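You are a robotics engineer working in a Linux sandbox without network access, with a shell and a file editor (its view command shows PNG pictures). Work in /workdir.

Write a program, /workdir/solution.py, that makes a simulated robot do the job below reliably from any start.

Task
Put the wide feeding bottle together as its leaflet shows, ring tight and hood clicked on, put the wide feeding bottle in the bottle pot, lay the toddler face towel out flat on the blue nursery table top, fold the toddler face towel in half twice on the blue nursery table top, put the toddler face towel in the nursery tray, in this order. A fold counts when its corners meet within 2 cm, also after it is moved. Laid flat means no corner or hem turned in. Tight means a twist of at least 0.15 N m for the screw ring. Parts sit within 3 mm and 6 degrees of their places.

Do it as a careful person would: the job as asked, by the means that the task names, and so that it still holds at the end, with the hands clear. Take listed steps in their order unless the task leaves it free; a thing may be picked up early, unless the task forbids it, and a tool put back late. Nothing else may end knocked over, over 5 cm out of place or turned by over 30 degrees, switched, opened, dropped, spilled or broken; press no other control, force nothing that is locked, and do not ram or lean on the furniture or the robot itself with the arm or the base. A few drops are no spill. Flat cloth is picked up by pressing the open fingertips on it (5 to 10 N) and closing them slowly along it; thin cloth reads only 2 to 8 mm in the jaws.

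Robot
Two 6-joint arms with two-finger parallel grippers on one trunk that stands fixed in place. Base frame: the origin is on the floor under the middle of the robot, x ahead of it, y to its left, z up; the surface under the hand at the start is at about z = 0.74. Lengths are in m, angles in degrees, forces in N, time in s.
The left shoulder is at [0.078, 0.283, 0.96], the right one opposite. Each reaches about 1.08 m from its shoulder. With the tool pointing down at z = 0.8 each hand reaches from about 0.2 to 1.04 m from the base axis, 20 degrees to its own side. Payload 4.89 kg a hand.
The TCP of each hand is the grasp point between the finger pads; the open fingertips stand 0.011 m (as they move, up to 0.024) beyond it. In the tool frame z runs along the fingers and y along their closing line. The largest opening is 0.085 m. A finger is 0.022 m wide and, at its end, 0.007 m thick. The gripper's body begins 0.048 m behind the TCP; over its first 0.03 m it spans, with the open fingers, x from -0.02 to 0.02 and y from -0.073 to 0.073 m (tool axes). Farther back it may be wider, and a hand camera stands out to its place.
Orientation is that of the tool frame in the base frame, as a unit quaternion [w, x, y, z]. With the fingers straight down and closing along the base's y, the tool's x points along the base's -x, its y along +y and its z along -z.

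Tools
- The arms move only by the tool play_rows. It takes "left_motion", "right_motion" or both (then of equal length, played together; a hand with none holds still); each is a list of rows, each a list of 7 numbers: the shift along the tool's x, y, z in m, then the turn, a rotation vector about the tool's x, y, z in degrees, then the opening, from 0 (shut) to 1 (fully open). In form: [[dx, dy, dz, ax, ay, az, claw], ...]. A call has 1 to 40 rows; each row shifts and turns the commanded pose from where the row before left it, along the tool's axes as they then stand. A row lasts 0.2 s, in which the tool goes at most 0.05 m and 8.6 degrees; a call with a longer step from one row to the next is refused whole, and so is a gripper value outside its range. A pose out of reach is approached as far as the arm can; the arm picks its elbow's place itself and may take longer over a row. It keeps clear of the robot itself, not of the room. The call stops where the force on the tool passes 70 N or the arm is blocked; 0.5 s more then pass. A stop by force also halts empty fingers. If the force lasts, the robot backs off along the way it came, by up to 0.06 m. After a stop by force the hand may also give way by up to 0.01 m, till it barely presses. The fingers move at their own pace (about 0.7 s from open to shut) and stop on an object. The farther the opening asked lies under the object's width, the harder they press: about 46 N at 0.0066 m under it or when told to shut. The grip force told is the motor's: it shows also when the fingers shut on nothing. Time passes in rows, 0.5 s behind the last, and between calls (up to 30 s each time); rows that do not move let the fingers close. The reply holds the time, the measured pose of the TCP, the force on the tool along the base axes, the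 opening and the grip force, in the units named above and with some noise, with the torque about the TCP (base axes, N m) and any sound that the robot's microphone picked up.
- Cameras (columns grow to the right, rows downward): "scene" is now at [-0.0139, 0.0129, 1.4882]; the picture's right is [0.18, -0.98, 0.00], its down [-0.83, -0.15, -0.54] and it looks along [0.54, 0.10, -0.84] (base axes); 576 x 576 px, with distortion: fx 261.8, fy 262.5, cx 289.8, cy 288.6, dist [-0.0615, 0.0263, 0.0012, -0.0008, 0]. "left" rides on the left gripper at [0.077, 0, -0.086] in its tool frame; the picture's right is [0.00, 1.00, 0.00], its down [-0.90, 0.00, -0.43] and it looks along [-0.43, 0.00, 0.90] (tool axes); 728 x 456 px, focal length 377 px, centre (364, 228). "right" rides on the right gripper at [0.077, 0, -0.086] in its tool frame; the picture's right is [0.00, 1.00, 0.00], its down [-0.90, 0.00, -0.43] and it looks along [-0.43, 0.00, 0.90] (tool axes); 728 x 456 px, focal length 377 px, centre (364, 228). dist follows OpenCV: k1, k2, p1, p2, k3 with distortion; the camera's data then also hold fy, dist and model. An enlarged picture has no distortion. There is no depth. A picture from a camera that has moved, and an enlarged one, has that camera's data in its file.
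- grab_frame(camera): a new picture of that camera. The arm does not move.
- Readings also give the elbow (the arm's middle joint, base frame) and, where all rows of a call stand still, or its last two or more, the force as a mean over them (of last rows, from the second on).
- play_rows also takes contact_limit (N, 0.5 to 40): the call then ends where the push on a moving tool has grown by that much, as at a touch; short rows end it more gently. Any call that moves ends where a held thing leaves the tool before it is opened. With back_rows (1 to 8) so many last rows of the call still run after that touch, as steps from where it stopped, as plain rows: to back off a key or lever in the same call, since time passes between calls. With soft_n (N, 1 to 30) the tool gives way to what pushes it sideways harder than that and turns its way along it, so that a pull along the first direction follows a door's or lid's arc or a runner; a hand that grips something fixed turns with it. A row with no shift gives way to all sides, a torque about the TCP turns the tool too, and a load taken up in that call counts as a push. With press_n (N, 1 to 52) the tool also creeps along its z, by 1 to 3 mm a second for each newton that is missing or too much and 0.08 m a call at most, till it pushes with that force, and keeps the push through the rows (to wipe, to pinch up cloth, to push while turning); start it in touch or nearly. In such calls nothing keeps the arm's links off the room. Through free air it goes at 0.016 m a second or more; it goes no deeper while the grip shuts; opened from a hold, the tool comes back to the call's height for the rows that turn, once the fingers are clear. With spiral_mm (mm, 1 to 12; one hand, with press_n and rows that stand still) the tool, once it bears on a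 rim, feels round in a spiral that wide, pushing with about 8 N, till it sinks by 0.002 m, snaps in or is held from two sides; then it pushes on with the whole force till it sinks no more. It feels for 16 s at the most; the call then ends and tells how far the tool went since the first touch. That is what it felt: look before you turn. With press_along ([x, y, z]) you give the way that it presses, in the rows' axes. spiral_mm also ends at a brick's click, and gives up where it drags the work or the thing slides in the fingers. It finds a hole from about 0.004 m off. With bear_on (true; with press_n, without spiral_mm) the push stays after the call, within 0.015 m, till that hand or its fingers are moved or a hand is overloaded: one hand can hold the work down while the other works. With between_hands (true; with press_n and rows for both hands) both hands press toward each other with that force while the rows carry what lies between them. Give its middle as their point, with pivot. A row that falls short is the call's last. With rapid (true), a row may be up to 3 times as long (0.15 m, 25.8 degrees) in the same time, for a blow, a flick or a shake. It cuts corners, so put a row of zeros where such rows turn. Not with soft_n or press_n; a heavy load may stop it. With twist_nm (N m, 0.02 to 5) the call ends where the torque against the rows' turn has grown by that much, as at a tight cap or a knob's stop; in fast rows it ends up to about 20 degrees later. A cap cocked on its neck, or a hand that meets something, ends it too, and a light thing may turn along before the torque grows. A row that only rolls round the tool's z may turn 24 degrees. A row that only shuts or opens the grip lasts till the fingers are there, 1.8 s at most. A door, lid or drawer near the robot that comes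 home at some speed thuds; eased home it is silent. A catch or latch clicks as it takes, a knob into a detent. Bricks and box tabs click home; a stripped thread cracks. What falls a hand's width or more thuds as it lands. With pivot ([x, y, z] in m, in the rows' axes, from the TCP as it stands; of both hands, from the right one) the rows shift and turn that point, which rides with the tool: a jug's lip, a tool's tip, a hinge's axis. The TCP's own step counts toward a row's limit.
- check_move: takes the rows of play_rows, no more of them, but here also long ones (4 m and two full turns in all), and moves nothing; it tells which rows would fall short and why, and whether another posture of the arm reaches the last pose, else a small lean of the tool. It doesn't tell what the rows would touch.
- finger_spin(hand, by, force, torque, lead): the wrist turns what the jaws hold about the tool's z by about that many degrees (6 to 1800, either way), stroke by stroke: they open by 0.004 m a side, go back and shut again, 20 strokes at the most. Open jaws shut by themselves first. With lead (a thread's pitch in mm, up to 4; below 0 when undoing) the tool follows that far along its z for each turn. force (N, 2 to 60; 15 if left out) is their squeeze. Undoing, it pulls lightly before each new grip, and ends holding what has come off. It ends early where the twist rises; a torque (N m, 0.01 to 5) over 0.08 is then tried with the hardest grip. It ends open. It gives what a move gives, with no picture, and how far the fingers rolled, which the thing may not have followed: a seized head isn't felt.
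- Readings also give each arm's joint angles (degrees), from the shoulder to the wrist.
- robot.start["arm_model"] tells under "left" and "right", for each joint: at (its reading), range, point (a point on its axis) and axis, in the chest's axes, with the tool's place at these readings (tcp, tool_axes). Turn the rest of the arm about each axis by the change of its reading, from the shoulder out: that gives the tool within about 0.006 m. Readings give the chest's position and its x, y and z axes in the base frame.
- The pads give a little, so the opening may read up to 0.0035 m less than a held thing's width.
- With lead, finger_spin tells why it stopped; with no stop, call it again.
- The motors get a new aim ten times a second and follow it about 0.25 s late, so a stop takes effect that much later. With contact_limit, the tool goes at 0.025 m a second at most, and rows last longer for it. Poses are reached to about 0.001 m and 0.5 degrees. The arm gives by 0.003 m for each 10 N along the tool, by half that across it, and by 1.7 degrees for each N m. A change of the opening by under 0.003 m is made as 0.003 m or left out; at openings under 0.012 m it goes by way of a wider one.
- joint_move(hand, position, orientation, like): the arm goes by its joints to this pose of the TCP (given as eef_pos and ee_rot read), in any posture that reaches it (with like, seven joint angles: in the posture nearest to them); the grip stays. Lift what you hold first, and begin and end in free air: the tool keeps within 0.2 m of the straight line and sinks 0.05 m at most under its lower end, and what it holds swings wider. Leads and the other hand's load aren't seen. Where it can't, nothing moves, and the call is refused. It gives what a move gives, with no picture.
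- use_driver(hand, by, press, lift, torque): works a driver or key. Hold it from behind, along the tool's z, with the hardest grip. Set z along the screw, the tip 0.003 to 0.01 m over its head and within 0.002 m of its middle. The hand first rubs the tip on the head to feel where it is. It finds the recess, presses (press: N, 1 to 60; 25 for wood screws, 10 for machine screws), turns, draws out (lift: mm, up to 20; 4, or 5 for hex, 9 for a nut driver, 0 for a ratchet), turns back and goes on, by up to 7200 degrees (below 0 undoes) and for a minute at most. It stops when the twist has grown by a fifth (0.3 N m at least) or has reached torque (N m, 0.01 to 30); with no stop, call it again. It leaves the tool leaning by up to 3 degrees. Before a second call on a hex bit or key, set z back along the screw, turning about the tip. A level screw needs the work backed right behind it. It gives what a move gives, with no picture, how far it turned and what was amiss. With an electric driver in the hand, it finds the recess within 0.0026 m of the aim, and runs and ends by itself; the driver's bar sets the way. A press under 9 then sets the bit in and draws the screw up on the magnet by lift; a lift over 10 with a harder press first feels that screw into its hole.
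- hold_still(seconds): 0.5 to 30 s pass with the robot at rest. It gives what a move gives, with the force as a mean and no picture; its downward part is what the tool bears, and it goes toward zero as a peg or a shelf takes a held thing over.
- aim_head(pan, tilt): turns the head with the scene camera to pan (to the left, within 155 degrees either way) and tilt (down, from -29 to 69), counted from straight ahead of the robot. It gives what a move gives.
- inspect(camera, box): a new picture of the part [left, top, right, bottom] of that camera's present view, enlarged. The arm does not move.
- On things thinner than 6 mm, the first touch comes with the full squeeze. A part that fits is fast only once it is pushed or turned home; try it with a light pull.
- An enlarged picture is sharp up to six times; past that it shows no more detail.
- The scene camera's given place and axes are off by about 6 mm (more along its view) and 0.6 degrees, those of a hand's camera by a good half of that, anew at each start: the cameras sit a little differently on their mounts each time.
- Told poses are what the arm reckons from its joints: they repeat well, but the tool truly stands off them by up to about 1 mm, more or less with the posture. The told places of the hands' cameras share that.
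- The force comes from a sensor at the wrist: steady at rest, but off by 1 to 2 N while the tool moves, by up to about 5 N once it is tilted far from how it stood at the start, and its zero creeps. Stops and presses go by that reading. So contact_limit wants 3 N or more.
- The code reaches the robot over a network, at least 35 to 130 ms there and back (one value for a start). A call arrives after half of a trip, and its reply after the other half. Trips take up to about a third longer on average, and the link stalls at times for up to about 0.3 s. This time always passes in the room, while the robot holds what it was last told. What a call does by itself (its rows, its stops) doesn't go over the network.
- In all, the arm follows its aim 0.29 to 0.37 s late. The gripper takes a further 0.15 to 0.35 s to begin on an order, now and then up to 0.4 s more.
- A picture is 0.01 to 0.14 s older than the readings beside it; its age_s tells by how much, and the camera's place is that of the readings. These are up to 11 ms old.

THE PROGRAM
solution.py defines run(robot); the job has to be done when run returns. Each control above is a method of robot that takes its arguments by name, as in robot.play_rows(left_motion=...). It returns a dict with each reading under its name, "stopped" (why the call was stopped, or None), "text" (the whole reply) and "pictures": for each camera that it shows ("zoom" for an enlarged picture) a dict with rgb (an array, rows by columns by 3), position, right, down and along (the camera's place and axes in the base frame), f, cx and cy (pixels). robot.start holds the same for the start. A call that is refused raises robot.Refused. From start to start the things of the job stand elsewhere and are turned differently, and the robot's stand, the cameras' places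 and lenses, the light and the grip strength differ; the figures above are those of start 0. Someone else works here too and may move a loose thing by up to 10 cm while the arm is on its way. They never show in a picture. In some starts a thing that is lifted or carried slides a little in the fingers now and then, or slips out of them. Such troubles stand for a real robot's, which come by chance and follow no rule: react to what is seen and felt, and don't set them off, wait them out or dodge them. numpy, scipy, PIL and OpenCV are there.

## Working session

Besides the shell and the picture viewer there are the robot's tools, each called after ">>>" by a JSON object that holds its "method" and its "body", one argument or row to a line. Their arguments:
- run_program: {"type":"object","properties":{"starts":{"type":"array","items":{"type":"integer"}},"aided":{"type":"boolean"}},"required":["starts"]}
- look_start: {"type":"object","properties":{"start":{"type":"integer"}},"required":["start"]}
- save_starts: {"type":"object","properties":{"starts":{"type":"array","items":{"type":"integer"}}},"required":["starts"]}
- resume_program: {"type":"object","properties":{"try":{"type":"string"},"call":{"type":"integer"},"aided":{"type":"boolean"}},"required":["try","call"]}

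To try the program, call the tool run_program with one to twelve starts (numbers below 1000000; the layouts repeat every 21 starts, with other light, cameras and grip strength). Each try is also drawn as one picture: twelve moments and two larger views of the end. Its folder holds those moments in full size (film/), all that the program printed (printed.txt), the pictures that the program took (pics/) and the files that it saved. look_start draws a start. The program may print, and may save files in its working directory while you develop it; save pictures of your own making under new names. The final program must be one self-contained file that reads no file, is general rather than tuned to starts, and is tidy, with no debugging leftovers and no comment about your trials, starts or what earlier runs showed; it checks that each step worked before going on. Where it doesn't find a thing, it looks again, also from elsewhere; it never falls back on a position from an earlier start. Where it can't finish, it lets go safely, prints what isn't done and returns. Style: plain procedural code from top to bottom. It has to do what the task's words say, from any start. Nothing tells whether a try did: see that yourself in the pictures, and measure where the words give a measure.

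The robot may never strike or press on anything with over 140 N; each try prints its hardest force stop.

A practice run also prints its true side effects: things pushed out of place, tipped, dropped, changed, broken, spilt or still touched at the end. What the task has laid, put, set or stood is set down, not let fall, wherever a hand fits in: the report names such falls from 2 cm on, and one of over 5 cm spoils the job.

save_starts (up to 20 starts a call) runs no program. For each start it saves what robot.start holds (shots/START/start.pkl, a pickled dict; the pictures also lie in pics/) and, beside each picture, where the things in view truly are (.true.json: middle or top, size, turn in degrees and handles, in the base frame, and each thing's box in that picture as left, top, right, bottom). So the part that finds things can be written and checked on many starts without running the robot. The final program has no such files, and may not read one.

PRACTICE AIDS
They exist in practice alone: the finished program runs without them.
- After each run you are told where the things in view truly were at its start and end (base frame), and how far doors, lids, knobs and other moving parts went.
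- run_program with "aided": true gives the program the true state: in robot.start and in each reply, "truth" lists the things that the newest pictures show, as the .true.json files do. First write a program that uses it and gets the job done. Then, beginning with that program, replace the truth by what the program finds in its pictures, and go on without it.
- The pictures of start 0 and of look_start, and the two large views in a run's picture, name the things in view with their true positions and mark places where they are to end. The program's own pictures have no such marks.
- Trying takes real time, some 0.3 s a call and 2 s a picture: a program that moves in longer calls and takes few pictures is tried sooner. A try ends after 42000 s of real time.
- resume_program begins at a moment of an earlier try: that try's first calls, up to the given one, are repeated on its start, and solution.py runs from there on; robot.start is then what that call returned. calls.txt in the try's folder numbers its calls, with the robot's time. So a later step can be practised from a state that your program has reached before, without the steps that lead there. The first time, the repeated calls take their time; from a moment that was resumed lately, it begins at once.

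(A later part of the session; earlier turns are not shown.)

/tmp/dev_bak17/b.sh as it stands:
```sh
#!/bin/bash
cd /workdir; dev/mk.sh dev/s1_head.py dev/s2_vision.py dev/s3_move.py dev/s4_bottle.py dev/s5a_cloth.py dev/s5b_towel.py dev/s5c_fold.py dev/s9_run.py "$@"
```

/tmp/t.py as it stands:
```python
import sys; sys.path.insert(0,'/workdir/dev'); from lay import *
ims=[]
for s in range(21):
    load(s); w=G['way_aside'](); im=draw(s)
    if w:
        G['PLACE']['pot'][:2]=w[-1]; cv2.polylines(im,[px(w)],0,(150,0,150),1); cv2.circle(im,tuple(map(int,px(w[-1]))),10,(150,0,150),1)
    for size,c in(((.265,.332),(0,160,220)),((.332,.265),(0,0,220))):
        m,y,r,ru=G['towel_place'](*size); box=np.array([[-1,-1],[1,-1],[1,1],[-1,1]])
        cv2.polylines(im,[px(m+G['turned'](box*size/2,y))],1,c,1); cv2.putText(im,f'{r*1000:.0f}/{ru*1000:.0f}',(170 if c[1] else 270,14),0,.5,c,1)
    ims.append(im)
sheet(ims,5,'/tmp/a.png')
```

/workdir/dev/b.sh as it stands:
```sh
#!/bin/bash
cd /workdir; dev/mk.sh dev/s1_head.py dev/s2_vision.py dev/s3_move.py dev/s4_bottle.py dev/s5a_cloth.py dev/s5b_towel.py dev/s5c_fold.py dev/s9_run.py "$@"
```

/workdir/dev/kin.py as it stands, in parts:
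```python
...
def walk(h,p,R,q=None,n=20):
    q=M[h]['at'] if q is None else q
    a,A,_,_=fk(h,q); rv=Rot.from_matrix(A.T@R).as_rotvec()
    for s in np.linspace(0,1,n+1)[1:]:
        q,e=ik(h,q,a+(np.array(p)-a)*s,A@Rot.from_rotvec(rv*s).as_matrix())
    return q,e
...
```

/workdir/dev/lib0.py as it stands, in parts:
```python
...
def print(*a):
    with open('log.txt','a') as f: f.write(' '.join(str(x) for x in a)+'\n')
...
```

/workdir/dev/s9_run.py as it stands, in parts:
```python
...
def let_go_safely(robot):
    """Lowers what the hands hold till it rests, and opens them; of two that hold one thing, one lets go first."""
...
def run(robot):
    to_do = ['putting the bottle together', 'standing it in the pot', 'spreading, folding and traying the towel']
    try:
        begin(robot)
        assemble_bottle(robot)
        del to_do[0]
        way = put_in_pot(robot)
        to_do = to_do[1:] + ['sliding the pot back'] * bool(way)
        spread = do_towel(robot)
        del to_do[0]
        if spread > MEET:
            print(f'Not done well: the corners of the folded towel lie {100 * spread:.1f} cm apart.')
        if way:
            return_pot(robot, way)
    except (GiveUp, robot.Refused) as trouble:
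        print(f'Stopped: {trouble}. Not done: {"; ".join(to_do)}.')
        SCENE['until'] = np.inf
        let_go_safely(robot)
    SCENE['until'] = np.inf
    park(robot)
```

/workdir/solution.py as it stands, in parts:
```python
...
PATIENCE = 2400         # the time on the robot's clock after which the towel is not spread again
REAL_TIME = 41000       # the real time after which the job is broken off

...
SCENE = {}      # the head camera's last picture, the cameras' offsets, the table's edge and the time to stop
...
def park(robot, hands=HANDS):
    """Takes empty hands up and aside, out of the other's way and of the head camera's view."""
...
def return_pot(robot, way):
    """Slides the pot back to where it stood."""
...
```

```bash
cd /workdir && cat dev/mock.py
```

```text
"""crude stand-in for the robot (kinematics, flat-colour pictures, toy grips), to catch crashes and bad rows before a real try"""
import sys,pickle,json,copy,os,importlib.util,numpy as np,cv2
from scipy.spatial.transform import Rotation as Rot
sys.path.insert(0,'/workdir/dev'); import kin,data
class Refused(Exception): pass
N=dict(bottle='wide feeding bottle',sleeve='grip sleeve',vent='air vent',teat='amber teat',ring='screw ring',hood='teat hood',pot='bottle pot')
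READS=dict(bottle=.036,sleeve=.027,vent=.0352,teat=.017,ring=.049,hood=.049); SEAT=dict(sleeve=.011,vent=.0925,teat=.11,ring=.1,hood=.107)
def col(m,h): a,b=m.HUES[h]; k=1.3 if h in('white','beige','yellow') else 1; return (105*np.exp(a)*k*0.8,128*k*0.8,140*np.exp(b)*k*0.8)
class Mock:
    Refused=Refused
    def __init__(s,sid,m):
        s.m=m; s.prof=copy.deepcopy(m.ROUND); s.start=pickle.load(open(f'/workdir/shots/{sid}/start.pkl','rb')); s.t=0; s.n=0; s.sid=sid
        s.T=data.all_truth(sid); s.th={k:np.r_[s.T[v]['centre'][:2],0.] for k,v in N.items()}; s.on=[]; s.held={}; s.tw=0
        s.front=s.T['blue nursery table top']['top']
        s.leaf=s.T.get('bottle leaflet') or dict(centre=[s.front[0]+0.2,s.front[1]],yaw=-90)
        s.P={h:np.array(s.start[h+'_eef_pos']) for h in('left','right')}
        s.R={h:Rot.from_quat(np.roll(s.start[h+'_ee_rot'],-1)).as_matrix() for h in s.P}; s.o={h:0.085 for h in s.P}
        s.q={h:np.array(s.start[h+'_joint angles']) for h in s.P}
        c=np.array(s.T['toddler face towel']['centre'][:2]); s.towel=c+np.array([[-.07,-.07],[.07,-.07],[.07,.07],[-.07,.07]])
    def rep(s,**k):
        d={a:b for a,b in s.start.items() if a!='pictures'}; d['pictures']={}; d['time']=s.t; d['text']='time: 0'; s.n+=1
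        for h in s.P:
            d[h+'_eef_pos']=s.P[h].tolist(); d[h+'_ee_rot']=np.roll(Rot.from_matrix(s.R[h]).as_quat(),1).tolist(); d[h+'_opening']=s.o[h]; d[h+'_joint angles']=s.q[h].tolist()
        d.update(k); return d
    def grip(s,h,w):
        if h in s.held:
            k,_=s.held[h]
            if w<=s.o[h]+0.002: return
            del s.held[h]
            if k in SEAT and k not in s.on:
                if np.linalg.norm(s.th[k][:2]-s.th['bottle'][:2])<0.005: s.on.append(k)
                else: s.th[k][2]=0
        s.o[h]=w
        for k in ['hood','ring','bottle','sleeve','vent','teat']:
            if k in s.on and k in('sleeve','vent','teat'): continue
            p=s.th[k]
            if np.linalg.norm(p[:2]-s.P[h][:2])<0.012 and w<READS[k] and 0<s.P[h][2]-.74-p[2]<s.prof[k][-1][0]+0.02 and s.R[h][2,2]<-0.9:
                s.held[h]=(k,s.P[h][2]-.74-p[2]); s.o[h]=READS[k]; return
        S=s.stack()
        if 'tighten_ring' in S and h=='left' and w<0.05: s.o[h]=0.05
        elif w<0.004 and (s.P[h][2]<0.83 or s.cloth.get(h) or 'take_lowest_tip' in S):
            if not s.cloth.get(h): s.hang=.2 if 'pinch_middle' in S else .385; s.t0=s.t
            s.o[h]=0.009 if 'put_in_tray' in S or 'fold_across' in S else 0.014 if 'move_folded' in S else 0.004; s.cloth[h]=True
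        else:
            if s.cloth.get(h) and w>0.03 and s.t>s.last+2:
                s.last=s.t; T=s.towel
                if 'lay_flat' in S: m,y=s.m.towel_place()[:2]; f=s.m.heading(y); u=s.m.heading(y+90); m=m+.1325*f; s.towel=np.array([m+u*.166,m-u*.166,m-u*.166-f*.265,m+u*.166-f*.265])
                if 'fold_lengthwise' in S: s.towel=np.array([(T[0]+T[3])/2,(T[1]+T[2])/2,T[2],T[3]]); s.part=None
                if 'fold_across' in S: s.towel=np.array([(T[0]+T[1])/2,T[1],T[2],(T[2]+T[3])/2]); s.part=None
                if 'lay_folded' in S: s.towel=T-T.mean(0)+s.T['nursery tray']['centre'][:2]
            s.cloth[h]=False
    def stack(s):
        f=sys._getframe(); out=[]
        while f: out.append(f.f_code.co_name); f=f.f_back
        return out
    stage=0; last=0
    cloth={}
    def play_rows(s,left_motion=None,right_motion=None,rapid=False,**k):
        if left_motion and right_motion: assert len(left_motion)==len(right_motion)
        stop=None; text=''; json.dumps([left_motion,right_motion,k]); assert not(rapid and k.get('press_n'))
        for h,m in(('left',left_motion),('right',right_motion)):
            if not m: continue
            assert 1<=len(m)<=40; worst=0; bad=0
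            for r in m:
                r=np.array(r); f=3 if rapid else 1
                assert np.linalg.norm(r[:3])<=0.05*f and 0<=r[6]<=1,r
                assert np.linalg.norm(r[3:6])<=(24 if np.abs(r[[0,1,3,4]]).max()<1e-6 and abs(r[2])<3e-4 and not rapid else 8.6*f),r
                s.P[h]=s.P[h]+s.R[h]@r[:3]; s.R[h]=s.R[h]@Rot.from_rotvec(r[3:6],degrees=True).as_matrix(); s.grip(h,r[6]*0.085)
                s.q[h],e=kin.ik(h,s.q[h],s.P[h],s.R[h]); bad=bad if worst>0.002 else (s.P[h].round(3),s.q[h].round()); worst=max(worst,e)
                if 'contact_limit' in k: s.t+=max(0,np.linalg.norm(r[:3])/0.025-0.2)
                if h in s.held:
                    n,hold=s.held[h]; base=SEAT[n] if n in s.on or n in SEAT and np.linalg.norm(s.P[h][:2]-s.th['bottle'][:2])<0.005 else 0
                    if 'contact_limit' in k and s.P[h][2]<.74+hold+base: s.P[h][2]=.74+hold+base; stop="touch; the commanded pose now lies on the row's line"
                    s.th[n]=np.r_[s.P[h][:2],s.P[h][2]-.74-hold]
                    if k.get('press_n') and n in('ring','hood') and n not in s.on and base: s.on.append(n); text='heard: snap'*(n=='hood')
                    if n in s.on: s.th['bottle']=s.th[n]-[0,0,SEAT[n]]
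                for n in s.on: s.th[n]=s.th['bottle']+[0,0,SEAT[n]]
                d=s.th['bottle'][:2]-s.th['pot'][:2]
                if s.th['bottle'][2]<0.03 and 0.005<np.linalg.norm(d)<0.03: s.th['pot'][:2]+=d*(1-0.005/np.linalg.norm(d))
                if stop: break
            if k.get('press_n'):
                if h not in s.held: s.P[h][2]=0.766; s.grip(h,m[-1][6]*0.085)
                s.P[h][2]-=0.00044*k['press_n']*0
                s.sink={**getattr(s,'sink',{}),h:0.00044*k['press_n']}
            if worst>0.002:
                s.q[h]=kin.walk(h,s.P[h],s.R[h])[0]; sys.stderr.write(f'{s.sid}: call {s.n} {h} out of reach {worst:.3f} {bad}\n')
        if k.get('contact_limit')==3 and left_motion and right_motion:
            m=(s.P['left']+s.P['right'])/2; u=s.P['left']-m; u*=(0.19 if 'take_long_hem' in s.stack() else 0.15)/np.linalg.norm(u); s.P['left']=m+u; s.P['right']=m-u; stop='touch; measured'
        if 'twist_nm' in k:
            s.tw+=1; stop='torque; the commanded pose is now the measured one' if s.tw in(1,3) else None
        s.t+=0.2*len(left_motion or right_motion)+0.7
        r=s.rep(stopped=stop,text=text)
        for h in s.P: r[h+'_contact_force']=[0,0,k.get('press_n',0)]
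        for h,d in getattr(s,'sink',{}).items(): s.P[h][2]-=d
        s.sink={}
        return r
    def draw(s,p,size):
        m=s.m; im=np.zeros((*size,3),np.uint8); im[:]=col(m,'beige'); a=np.linspace(0,6.283,40)
        def fill(pts,h,hull=True):
            u=np.vstack([m.pixels(p,xy,.74+z) for xy,z in pts]); u=np.round(np.clip(u,-2e4,2e4)*8).astype(np.int32); cv2.fillPoly(im,[cv2.convexHull(u) if hull else u],col(m,h),8,3)
        box=np.array([[-1,-1],[1,-1],[1,1],[-1,1]]); fine=np.vstack([np.linspace(box[i],box[(i+1)%4],20) for i in range(4)])
        if 'dist' in p or p['f']>400: fill([(s.front[:2]+fine*[.365,.67],0)],'table',False)
        else: im[:]=col(m,'table')
        y=s.leaf['yaw']+90; foot=s.leaf['centre'][:2]-0.0965*m.heading(y)
        for z0,z1 in((0,.06),(.06,.12)): fill([(foot+m.turned([[z/2,-.21],[z/2,.21]],y),z) for z in(z0,z1)],'white')
        for n,h,k in(('nursery tray','white','tray'),('small towel basket','green','basket')):
            t=s.T[n]; fill([(t['centre'][:2]+m.turned(box*t['size'][:2]/2,t['yaw']),z) for z in(0,t['size'][2])],h)
        S=s.stack(); T=s.towel
        if 'take_long_hem' in S and all(s.cloth.values()):
            L,R=s.P['left'][:2],s.P['right'][:2]; u=m.unit(L-R); f=-m.across(u); c=(L+R)/2
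            T=s.towel=np.array([L,R,c-.047*u-.17*f,c-.13*f,c+.047*u-.17*f])
        if 'fold_gauge' in S:
            if 'fold_across' in S: T=np.array([(T[0]+T[1])/2,T[1],T[2],(T[2]+T[3])/2])
            else: x=(s.P['left'][:2]+s.P['right'][:2]-T[2]-T[3])/2@m.unit(T[0]-T[3]); k=.5+(x-.042)/2/.265; T=np.array([T[3]+k*(T[0]-T[3]),T[2]+k*(T[1]-T[2]),T[2],T[3]])
        if 'take_lowest_tip' in S:
            s.cloth={h:s.cloth.get(h) for h in s.P}; P=s.P[[h for h in s.P if s.cloth[h]][0]]; C=P[:2]+.05*np.c_[np.cos(a),np.sin(a)]
            fill([(P[None,:2],P[2]-.74),(C,P[2]-.74-s.hang+.06),(P[None,:2]+.02,P[2]-.74-s.hang)],'yellow')
        else: fill([(np.vstack([np.linspace(T[i-1],T[i],8) for i in range(len(T))]),0.003)],'yellow',False)
        for n in sorted(s.th,key=lambda n:(s.th[n][2]>0,s.th[n][2]-1e-3*np.linalg.norm(s.th[n][:2]-p['position'][:2]))):
            C=[(s.th[n][:2]+r*np.c_[np.cos(a),np.sin(a)],h+s.th[n][2]) for h,r in s.prof[n]]
            for A,B in zip(C,C[1:]): fill([A,B],dict(bottle='beige',sleeve='green',vent='blue',teat='yellow',ring='pink',hood='white',pot='purple')[n])
        return dict(p,rgb=im)
    def cam(s,c):
        p=dict(s.start['pictures'][c])
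        if c!='scene': R=s.R[c]; p.update(position=s.P[c]+R@[.077,0,-.086],right=R[:,1],down=R@[-.9028,0,-.43],along=R@[-.43,0,.9028])
        return p
    def grab_frame(s,camera): s.t+=.1; p=s.cam(camera); return dict(pictures={camera:s.draw(p,p['rgb'].shape[:2])},truth=[dict(name=v,centre=[*s.th[k][:2],.76],tilt=0,foot_top_z=s.T[v]['foot_top_z']) for k,v in N.items()])
    def inspect(s,camera,box):
        json.dumps(box); p=s.cam(camera); p.pop('dist',0); p.pop('fy',0); k=576/(box[2]-box[0]); assert 0<=box[0]<box[2]<=728 and 0<=box[1]<box[3]<=576,box
        p.update(f=p['f']*k,cx=(p['cx']-box[0])*k,cy=(p['cy']-box[1])*k); return dict(pictures={'zoom':s.draw(p,(576,576))})
    def hold_still(s,seconds): s.t+=seconds+0.5; return s.rep()
if __name__=='__main__':
    for sid in sys.argv[1:]:
        os.system(f'rm -rf /tmp/mock/{sid}'); os.makedirs(f'/tmp/mock/{sid}'); os.chdir(f'/tmp/mock/{sid}')
        sp=importlib.util.spec_from_file_location('sol','/workdir/solution.py'); m=importlib.util.module_from_spec(sp); sp.loader.exec_module(m)
        m.camera_shift=lambda *a:np.zeros(3); h0=m.hangs_open; cnt=[0]; m.hangs_open=lambda r:(h0(r),cnt.append(0),len(cnt)>2)[2]; r=Mock(int(sid),m); m.run(r); print(sid,'done',r.n,'calls',round(r.t),'s',r.on,flush=True)
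```

```bash
cd /workdir && (python3 -m pyflakes solution.py 2>&1 || true) && grep -n "until" solution.py && (time timeout 280 python3 dev/mock.py 3) > /tmp/m3.txt 2>&1 & cd /workdir; (time timeout 280 python3 dev/mock.py 7) > /tmp/m7.txt 2>&1; sleep 5; tail -40 /tmp/m3.txt; tail -30 /tmp/m7.txt
```

```text
python3.13: No module named pyflakes
55:THREAD = 750            # how far the ring turns from the start of its thread until it is tight
384:    if time.time() > SCENE['until']:
947:    """Puts the ring over the teat and turns it onto the thread until it lifts the bottle. Gives how far it turned."""
1858:    SCENE['until'] = time.time() + REAL_TIME
1897:        SCENE['until'] = np.inf
1899:    SCENE['until'] = np.inf
The corners lie 2.7 cm apart after the first fold.
The corners lie 2.7 cm apart after the first fold.
The corners lie 2.7 cm apart after the first fold.
The corners lie 2.7 cm apart after the first fold.
The corners lie 2.7 cm apart after the first fold.
The corners lie 2.7 cm apart after the first fold.
The corners lie 2.7 cm apart after the first fold.
The corners lie 2.7 cm apart after the first fold.
The corners lie 2.7 cm apart after the first fold.
The corners lie 2.7 cm apart after the first fold.
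The corners lie 2.7 cm apart after the first fold.
The corners lie 2.7 cm apart after the first fold.
The corners lie 2.7 cm apart after the first fold.
The corners lie 2.7 cm apart after the first fold.
The corners lie 2.7 cm apart after the first fold.
The corners lie 3.6 cm apart after the second fold.
The corners lie 1.5 cm apart in the tray.
Not done well: the corners of the folded towel lie 3.6 cm apart.
3 done 924 calls 2050 s ['sleeve', 'vent', 'teat', 'ring', 'hood']

real	0m36.704s
user	0m35.664s
sys	0m0.613s
The corners lie 2.7 cm apart after the first fold.
The corners lie 2.7 cm apart after the first fold.
The corners lie 2.7 cm apart after the first fold.
The corners lie 2.7 cm apart after the first fold.
The corners lie 2.7 cm apart after the first fold.
The corners lie 2.7 cm apart after the first fold.
The corners lie 2.7 cm apart after the first fold.
The corners lie 2.7 cm apart after the first fold.
The corners lie 2.7 cm apart after the first fold.
The corners lie 2.7 cm apart after the first fold.
The corners lie 2.7 cm apart after the first fold.
The corners lie 2.7 cm apart after the first fold.
The corners lie 2.7 cm apart after the first fold.
The corners lie 2.7 cm apart after the first fold.
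The corners lie 2.7 cm apart after the first fold.
The corners lie 3.3 cm apart after the second fold.
The corners lie 1.4 cm apart in the tray.
Not done well: the corners of the folded towel lie 3.3 cm apart.
7 done 927 calls 2085 s ['sleeve', 'vent', 'teat', 'ring', 'hood']

real	0m36.512s
user	0m34.883s
sys	0m0.659s
```

```bash
cd /workdir && cat dev/s5c_fold.py
```

```text
# ---------------------------------------------------------------- folding the towel

def fold_gauge(robot, hand, way, inset):
    """Measures an unfinished fold from the hand that holds it about that far in from the side hem. Gives the corner
    that it heads for and how far behind the hand the crease lies, or None if the corner isn't there."""
    view = hand_view(robot, hand, half=0.18, z=CLOTH)
    points, outward = grid((0, 0), 0.18, 0.001)[view['cloth'] > 0], -heading(AIM[hand][3])
    points = points[points @ outward < np.linalg.norm(inset) + 0.035]
    if np.sum(points @ way > 0.025) < 200:
        return None
    side = np.sort(points[points @ way > 0.025] @ outward)[-30]
    band = np.sort(points[np.abs(points @ outward - side + 0.018) < 0.018] @ way)
    return tcp(hand)[:2] + band[-10] * way + side * outward, -band[10]


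def swing_over(robot, stays, insets, way, length, low, still_to_go):
    """Folds the pinched hem over, in an arc flat enough to leave the rest where it lies, down to the height low. Each
    hand keeps its inset to the side of the corner that stays, and goes the last bit by sight: still_to_go tells how
    far, from the hand and its distances to that corner and to the crease. Gives where those corners lie, or None if
    it went amiss."""
    starts, high = {hand: tcp(hand)[:2] for hand in stays}, low + 0.15 * length - 0.01
    ends = {hand: stays[hand] + insets[hand] - (0.04 + 0.14 * length) * way for hand in stays}
    play(robot, [{hand: to(start + part * (ends[hand] - start), z, step=0.018) for hand, start in starts.items()}
                 for part, z in ((0.15, low + 0.01), (0.45, high), (0.65, high), (1, low), (1, low))])
    for _ in range(6):
        seen = {hand: fold_gauge(robot, hand, way, insets[hand]) for hand in stays}
        if None in seen.values() or not all(map(has_cloth, stays)):
            return None
        stays = {hand: corner for hand, (corner, _) in seen.items()}
        offs = {hand: stays[hand] + insets[hand] - tcp(hand)[:2] for hand in stays}
        aheads = {hand: still_to_go(hand, offs[hand] @ way, crease) for hand, (_, crease) in seen.items()}
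        held_back = min(0, *aheads.values()) / 2
        shifts = {hand: way * np.clip(min(aheads[hand] + held_back, off @ way - 0.03), 0, 0.018)
                  + across(way) * (off @ across(way)) for hand, off in offs.items()}
        longest = max(map(np.linalg.norm, shifts.values()))
        if longest > 0.06:
            return None
        play(robot, [{hand: to(AIM[hand][:2] + shift, step=0.008) for hand, shift in shifts.items()},
                     {hand: to() for hand in stays}])
        if longest < 0.004:
            break
    return stays


def stacked_corners(robot, hand, place, way, layers):
    """Looks at the corners that lie stacked at a place. Gives the topmost one and the two that stand out most, from
    that place: along the way, and toward the side of the hand's camera."""
    axes = np.array([way, across(way) * np.sign(across(way) @ -heading(AIM[hand][3]))])
    view = hand_view(robot, hand, place, 0.12, TABLE + 0.005 * layers)
    spots = grid((-0.01, -0.01), 0.045, 0.001)
    top, every = (spots[sample(view, seen['cloth'], place + spots @ axes) > 0]
                  for seen in (top_layer(view, place + grid((-0.048, -0.048), 0.012, 0.002) @ axes), view))
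    if min(len(top), len(every)) < 200:
        return -0.06 * np.eye(3, 2)
    return np.array([top[np.argmax(top.sum(1))], *every[np.argmax(every @ heading([20, 70]).T, axis=0)]])


def spread_of(corners):
    return np.linalg.norm(corners - corners[:, None], axis=-1).max()


def folded_box(robot, depth, width, layers, fill=0.83):
    """The corners, in the order of box_of, if the towel shows as an oblong of about that size; else None."""
    outline, area = look_at_towel(robot, CLOTH + 0.0025 * layers)
    box = box_of(outline)
    sides = np.linalg.norm(box[[2, 1]] - box[0], axis=1)
    return box if np.abs(sides - 0.008 - (depth, width)).max() < 0.025 and area > fill * sides.prod() else None


def landed_corners(robot, corners, way, layers):
    """Looks at how a fold has landed on the corner under each hand. A hem that has rolled back is stroked out first."""
    seen = [stacked_corners(robot, hand, corner, way, layers) for hand, corner in corners.items()]
    if min(shown[0, 0] for shown in seen) > -0.024:
        return seen
    ends = {hand: corner + (0.01 + 0.0125 * layers) * heading(AIM[hand][3]) for hand, corner in corners.items()}
    low = TABLE + 0.036 + 0.005 * layers
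    play(robot, [{hand: to(end - back * way, z, gap=0.015, step=step) for hand, end in ends.items()}
                 for back, z, step in ((0.105, low + 0.044, 0.04), (0.105, low, 0.015), (0.01, low, 0.015),
                                       (0.0, low + 0.034, 0.015), (0.02, TRAVEL, 0.04))])
    play(robot, [{hand: to(gap=0.075) for hand in ends}])
    return [stacked_corners(robot, hand, corner, way, layers) for hand, corner in corners.items()]


def fold_lengthwise(robot, tips):
    """Folds the flat towel with both hands, its far hem onto the near one, till the crease lies halfway. The upper
    layer is put down a little to the right, since the second fold will push its left end out. Gives, for the left end
    and the right, how far the upper corner will then lie off the lower one (to the right, to the front), or None."""
    stays, moves = tips.reshape(2, 2, 2)
    hem, way = unit(stays[1] - stays[0]), unit((stays - moves).sum(0))
    hover(robot, hem_grips(moves, way)[0])
    seen = [corner_below(robot, hand, tip) for hand, tip in zip(HANDS, moves)]
    if None in seen:
        return None
    lower = None
    grips = hem_grips(np.array([outermost(corner, way) for corner in seen]), way)[0]
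    if pinch(robot, grips, TABLE + 0.033) and max(map(jaws, HANDS)) < 0.0055:
        insets = {hand: ((INSET - 0.003) * SIDE[hand] + PUSHED_OUT / 2 + 0.0055) * hem for hand in HANDS}
        lower = swing_over(robot, dict(zip(HANDS, stays)), insets, way, TOWEL[0], TABLE + 0.061,
                           lambda hand, corner, crease: 1.6 * (corner + crease - TO_CREASE[hand]))
        play(robot, [{hand: to(AIM[hand][:2] + 0.008 * way, lean=lean_toward(hand, way, 25)) for hand in HANDS},
                     {hand: to(z=TABLE + 0.043, step=0.01) for hand in HANDS}])
    let_go(robot, HANDS, 0.075)
    if not lower:
        return None
    left, right = (shown[:, ::-1] for shown in landed_corners(robot, lower, way, 2))
    under = left[2] if left[2, 0] > left[0, 0] + 0.006 else 0
    return np.array([left[0] - under + (PUSHED_OUT, 0), right[0]]) - (0, 0.0025)


def fold_across(robot, offsets):
    """Folds the left end of the strip onto its right end, with one hand that takes both layers. Gives how far apart
    the four corners then lie, from what shows of them and the offsets that the first fold left."""
    for attempt in range(4):
        box = folded_box(robot, TOWEL[0] / 2, TOWEL[1], 2)
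        if box is None:
            break
        tips, creases = box.reshape(2, 2, 2)
        way, inset = unit(tips[1] - tips[0]), 0.45 * (creases - tips).mean(0)
        hand = 'left' if reach('left', tips[1] + inset) < max(0.85, reach('right', tips[0] + inset)) else 'right'
        grip = edge_grip(tips[0] + inset, way, bearing(inset), 6 + attempt, 0.05, 0.07)
        can_grip(hand, grip)
        hover(robot, {hand: grip}, 0.83)
        seen = corner_below(robot, hand, tips[0])
        if seen is None:
            continue
        for key in ('start', 'end'):
            grip[key] = grip[key] + outermost(seen, way) - tips[0]
        if pinch(robot, {hand: grip}, TABLE + 0.036) and jaws(hand) > 0.0058:
            inset = (tcp(hand)[:2] - outermost(seen, way)) @ across(way) + np.diff(np.abs(offsets[:, 1]))[0] / 2
            lower = swing_over(robot, {hand: tips[1]}, {hand: (inset + 0.002) * across(way)}, way, TOWEL[1],
                               TABLE + 0.072, lambda hand, corner, crease: corner - 0.0555)
            go(robot, hand, to(z=TABLE + 0.052, step=0.01))
            let_go(robot, [hand])
            if not lower:
                break
            shown, bottom = landed_corners(robot, lower, way, 4)[0], -np.maximum(offsets[1], 0) - (0.004, 0)
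            return spread_of(np.array([*shown, shown[0] + offsets[0], bottom, bottom + offsets[1]]))
        let_go(robot, [hand], grip['gap'])
    return np.inf


def lay_folded(robot, length, middle, yaw):
    """Lifts the folded towel by its last fold and lays it on the tray's floor, loose ends first. The hand leans back
    as far as makes up for how the layers shift on each other in the bend. A thin pinch leaves the lowest layer more
    slack, which stays behind where it first touches, so the hand then draws the towel less far."""
    back, hang, floor, lean = heading(yaw + 90), length - 0.03, TABLE + 0.004, 18 * np.sign(AIM['right'][5])
    end = middle + back * (length / 2 - 0.046)
    start = end - back * (hang + np.interp(jaws('right'), (0.0132, 0.015), (0.009, 0.017)))
    high = TABLE + hang + 0.08
    if 'pot' in PLACE and gap_to('pot', np.linspace(AIM['right'][:2], start, 20)).min() < 0.09:
        high = TABLE + hang + height_of('bottle') + 0.03
    go(robot, 'right', to(AIM['right'][:2] - heading(AIM['right'][3] + 90) * hang / 2, TABLE + hang, step=0.015),
       to(z=high, step=0.03), to(start, high, yaw, lean=lean, step=0.03), to(), to(),
       to(z=floor + hang + 0.006, step=0.015), to(start + 0.03 * back, floor + hang - 0.019, lean=lean, step=0.015),
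       to(end, floor + 0.046, lean=lean, step=0.015), to())
    kept = has_cloth('right')
    let_go(robot, ['right'], 0.04)
    return kept


def grip_folded(robot):
    """Pinches all the layers at the last fold. Gives the folded towel's length, or None."""
    for _ in range(3):
        box = folded_box(robot, TOWEL[0] / 2, TOWEL[1] / 2, 4)
        if box is None:
            return None
        left, right = box[::2].mean(0), box[1::2].mean(0)
        grip = edge_grip(left, unit(right - left), bearing(across(right - left)), 10, 0.06, FULLY_OPEN)
        hover(robot, {'right': grip}, 0.83)
        if pinch(robot, {'right': grip}, TABLE + 0.04) and jaws('right') > 0.0085:
            return np.linalg.norm(right - left)
        let_go(robot, ['right'], FULLY_OPEN)
    return None


def put_in_tray(robot, offsets):
    """Lays the folded towel in the tray. Gives how far apart its corners lie there. The lower ones show a little too
    near to the camera, and one that the first fold left short lies hidden behind them."""
    length, yaw = grip_folded(robot), (PLACE['tray'][2] + 45) % 90 - 45
    if length is None or not lay_folded(robot, length, PLACE['tray'][:2], yaw):
        return np.inf
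    box = folded_box(robot, TOWEL[0] / 2 + 0.006, TOWEL[1] / 2, 6, 0.72)    # the bottle may hide a part of it
    if box is None or gap_to('tray', box).max() > 0.012:
        return np.inf
    way = unit(box[1] - box[0])
    travel(robot, 'right', box[1] + 0.03 * across(way), bearing(across(way)))
    shown = stacked_corners(robot, 'right', box[1], way, 5)
    shown[1:] -= (0.001, 0.0045)
    return spread_of(np.array([*shown, shown[1] + (0, min(0, offsets[1, 1] - 0.006))]))


def corners_meet(spread, when):
    """Tells if corners that lie so far apart may stay. Once the time for a new start runs short, more passes."""
    print(f'The corners lie {100 * spread:.1f} cm apart {when}.' if spread < 1 else f'The towel is untidy {when}.')
    return spread < np.interp(PATIENCE - READING['time'], (400, 450, 900), (0.05, MEET + 0.004, MEET - 0.0005))


def do_towel(robot):
    """Spreads, folds and trays the towel, and starts over as soon as its corners do not meet. Gives how far apart they
    lie in the end."""
    while True:
        for anew in cycle((False, False, True)):
            offsets = fold_lengthwise(robot, spread_towel(robot, anew))
            if offsets is not None:
                break
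        if not corners_meet(np.linalg.norm(offsets, axis=1).max(), 'after the first fold'):
            continue
        on_table = fold_across(robot, offsets)
        if not corners_meet(on_table, 'after the second fold'):
            continue
        in_tray = put_in_tray(robot, offsets)
        if corners_meet(in_tray, 'in the tray'):
            return max(on_table, in_tray)
```

```bash
cd /workdir && grep -n "except\|try:" solution.py; sed -n 375,420p solution.py; python3 - <<'E'
import ast,re
src=open('/workdir/solution.py').read(); t=ast.parse(src)
names=[n.name for n in t.body if isinstance(n,(ast.FunctionDef,ast.ClassDef))]+[x.id for n in t.body if isinstance(n,ast.Assign) for x in n.targets if isinstance(x,ast.Name)]+[a.asname or a.name for n in t.body if isinstance(n,(ast.Import,ast.ImportFrom)) for a in n.names]
used=[n.id for n in ast.walk(t) if isinstance(n,ast.Name) and isinstance(n.ctx,ast.Load)]
print('unused',[n for n in names if n not in used])
import builtins
for f in t.body:
    if isinstance(f,ast.FunctionDef):
        loc={a.arg for n in ast.walk(f) if isinstance(n,ast.arguments) for a in n.args+n.kwonlyargs+[n.vararg,n.kwarg] if a}|{n.id for n in ast.walk(f) if isinstance(n,ast.Name) and isinstance(n.ctx,ast.Store)}|{n.name for n in ast.walk(f) if isinstance(n,(ast.FunctionDef,ast.ExceptHandler))}
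        ld={n.id for n in ast.walk(f) if isinstance(n,ast.Name) and isinstance(n.ctx,ast.Load)}
        und=[x for x in ld if x not in loc and x not in names and not hasattr(builtins,x)]
        un=[x for x in loc if x and x not in ld and x!=f.name and x!='_']
        if und or un: print(f.name,'undefined',und,'unused',un)
E
```

```text
1883:    try:
1895:    except (GiveUp, robot.Refused) as trouble:
        AIM[hand][2] = now[2] - 0.00044 * press
    elif stopped and ('measured' in stopped or astray):
        AIM[hand] = now
    elif moved and astray and np.linalg.norm(READING[hand + '_contact_force']) < 4:
        AIM[hand] = now


def play(robot, legs, **options):
    """Plays legs, each a dict of ends by hand. Gives the reason if the robot stopped early."""
    if time.time() > SCENE['until']:
        raise GiveUp('the time is up')
    ways = ways_for(legs)
    for first in range(0, len(next(iter(ways.values()))) - 1, 40):
        pieces = {hand: way[first:first + 41] for hand, way in ways.items()}
        rows = {hand + '_motion': [row_between(*pair) for pair in zip(piece, piece[1:])]
                for hand, piece in pieces.items()}
        READING.update(robot.play_rows(**rows, **options))
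        if READING['stopped']:
            break
    for hand, piece in pieces.items():
        keep_track(hand, piece, READING['stopped'], options.get('press_n'))
    return READING['stopped']


def go(robot, hand, *ends, **options):
    return play(robot, [{hand: end} for end in ends], **options)


def line_up(robot, hand, xy, z=None):
    """Takes out what the hand's reading is still off from a place."""
    for _ in range(2):
        off = np.r_[xy, tcp(hand)[2] if z is None else z] - tcp(hand)
        if np.linalg.norm(off) > 0.0008:
            go(robot, hand, to(AIM[hand][:2] + off[:2], AIM[hand][2] + off[2]), to())


def rest_of(hand):
    return to((0.45, 0.52 * SIDE[hand]), 1.06, 0, step=0.1, turn=18)


def park(robot, hands=HANDS):
    """Takes empty hands up and aside, out of the other's way and of the head camera's view."""
    hands = [hand for hand in hands if np.linalg.norm(AIM[hand][:3] - rest_of(hand)['pose'][:3]) > 0.02]
    low = {hand: to(z=TRAVEL) for hand in hands if AIM[hand][2] < TRAVEL - 0.005}
    if low:
        play(robot, [low])
unused ['run']
fold_across undefined [] unused ['crease']
```

```bash
cd /workdir && python3 - <<'E'
p='dev/s9_run.py'; s=open(p).read()
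s=s.replace("""            return_pot(robot, way)
    except (GiveUp, robot.Refused) as trouble:
        print(f'Stopped: {trouble}. Not done: {"; ".join(to_do)}.')
        SCENE['until'] = np.inf
        let_go_safely(robot)
    SCENE['until'] = np.inf
    park(robot)""","""            return_pot(robot, way)
        to_do = ['taking the hands away']
        park(robot)
    except (GiveUp, robot.Refused) as trouble:
        print(f'Stopped: {trouble}. Not done: {"; ".join(to_do)}.')
        SCENE['until'] = np.inf
        let_go_safely(robot)
        park(robot)""")
open(p,'w').write(s)
E
dev/b.sh; for t in 5 7 9 12 14 17; do sed "s#/workdir/solution.py#/tmp/sol_$t.py#; s#/tmp/mock/#/tmp/mock$t/#g" dev/mock.py > /tmp/mock_$t.py; sed "s/^REAL_TIME = 41000/REAL_TIME = $t/" solution.py > /tmp/sol_$t.py; (timeout 100 python3 /tmp/mock_$t.py 3 2>&1 | tail -4 > /tmp/mo_$t.txt) & done; wait; tail /tmp/mo_*.txt; nproc
```

```text
==> /tmp/mo_12.txt <==
Stopped: the time is up. Not done: spreading, folding and traying the towel.
3 done 130 calls 298 s ['sleeve', 'vent', 'teat', 'ring', 'hood']

==> /tmp/mo_14.txt <==
The corners lie 2.7 cm apart after the first fold.
Stopped: the time is up. Not done: spreading, folding and traying the towel.
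3 done 187 calls 426 s ['sleeve', 'vent', 'teat', 'ring', 'hood']

==> /tmp/mo_17.txt <==
The corners lie 2.7 cm apart after the first fold.
The corners lie 2.7 cm apart after the first fold.
Stopped: the time is up. Not done: spreading, folding and traying the towel.
3 done 248 calls 556 s ['sleeve', 'vent', 'teat', 'ring', 'hood']

==> /tmp/mo_5.txt <==
Stopped: the time is up. Not done: putting the bottle together; standing it in the pot; spreading, folding and traying the towel.
3 done 11 calls 18 s []

==> /tmp/mo_7.txt <==
Stopped: the time is up. Not done: putting the bottle together; standing it in the pot; spreading, folding and traying the towel.
3 done 33 calls 60 s ['sleeve']

==> /tmp/mo_9.txt <==
Stopped: the time is up. Not done: putting the bottle together; standing it in the pot; spreading, folding and traying the towel.
3 done 69 calls 135 s ['sleeve', 'vent', 'teat', 'ring']
2
```

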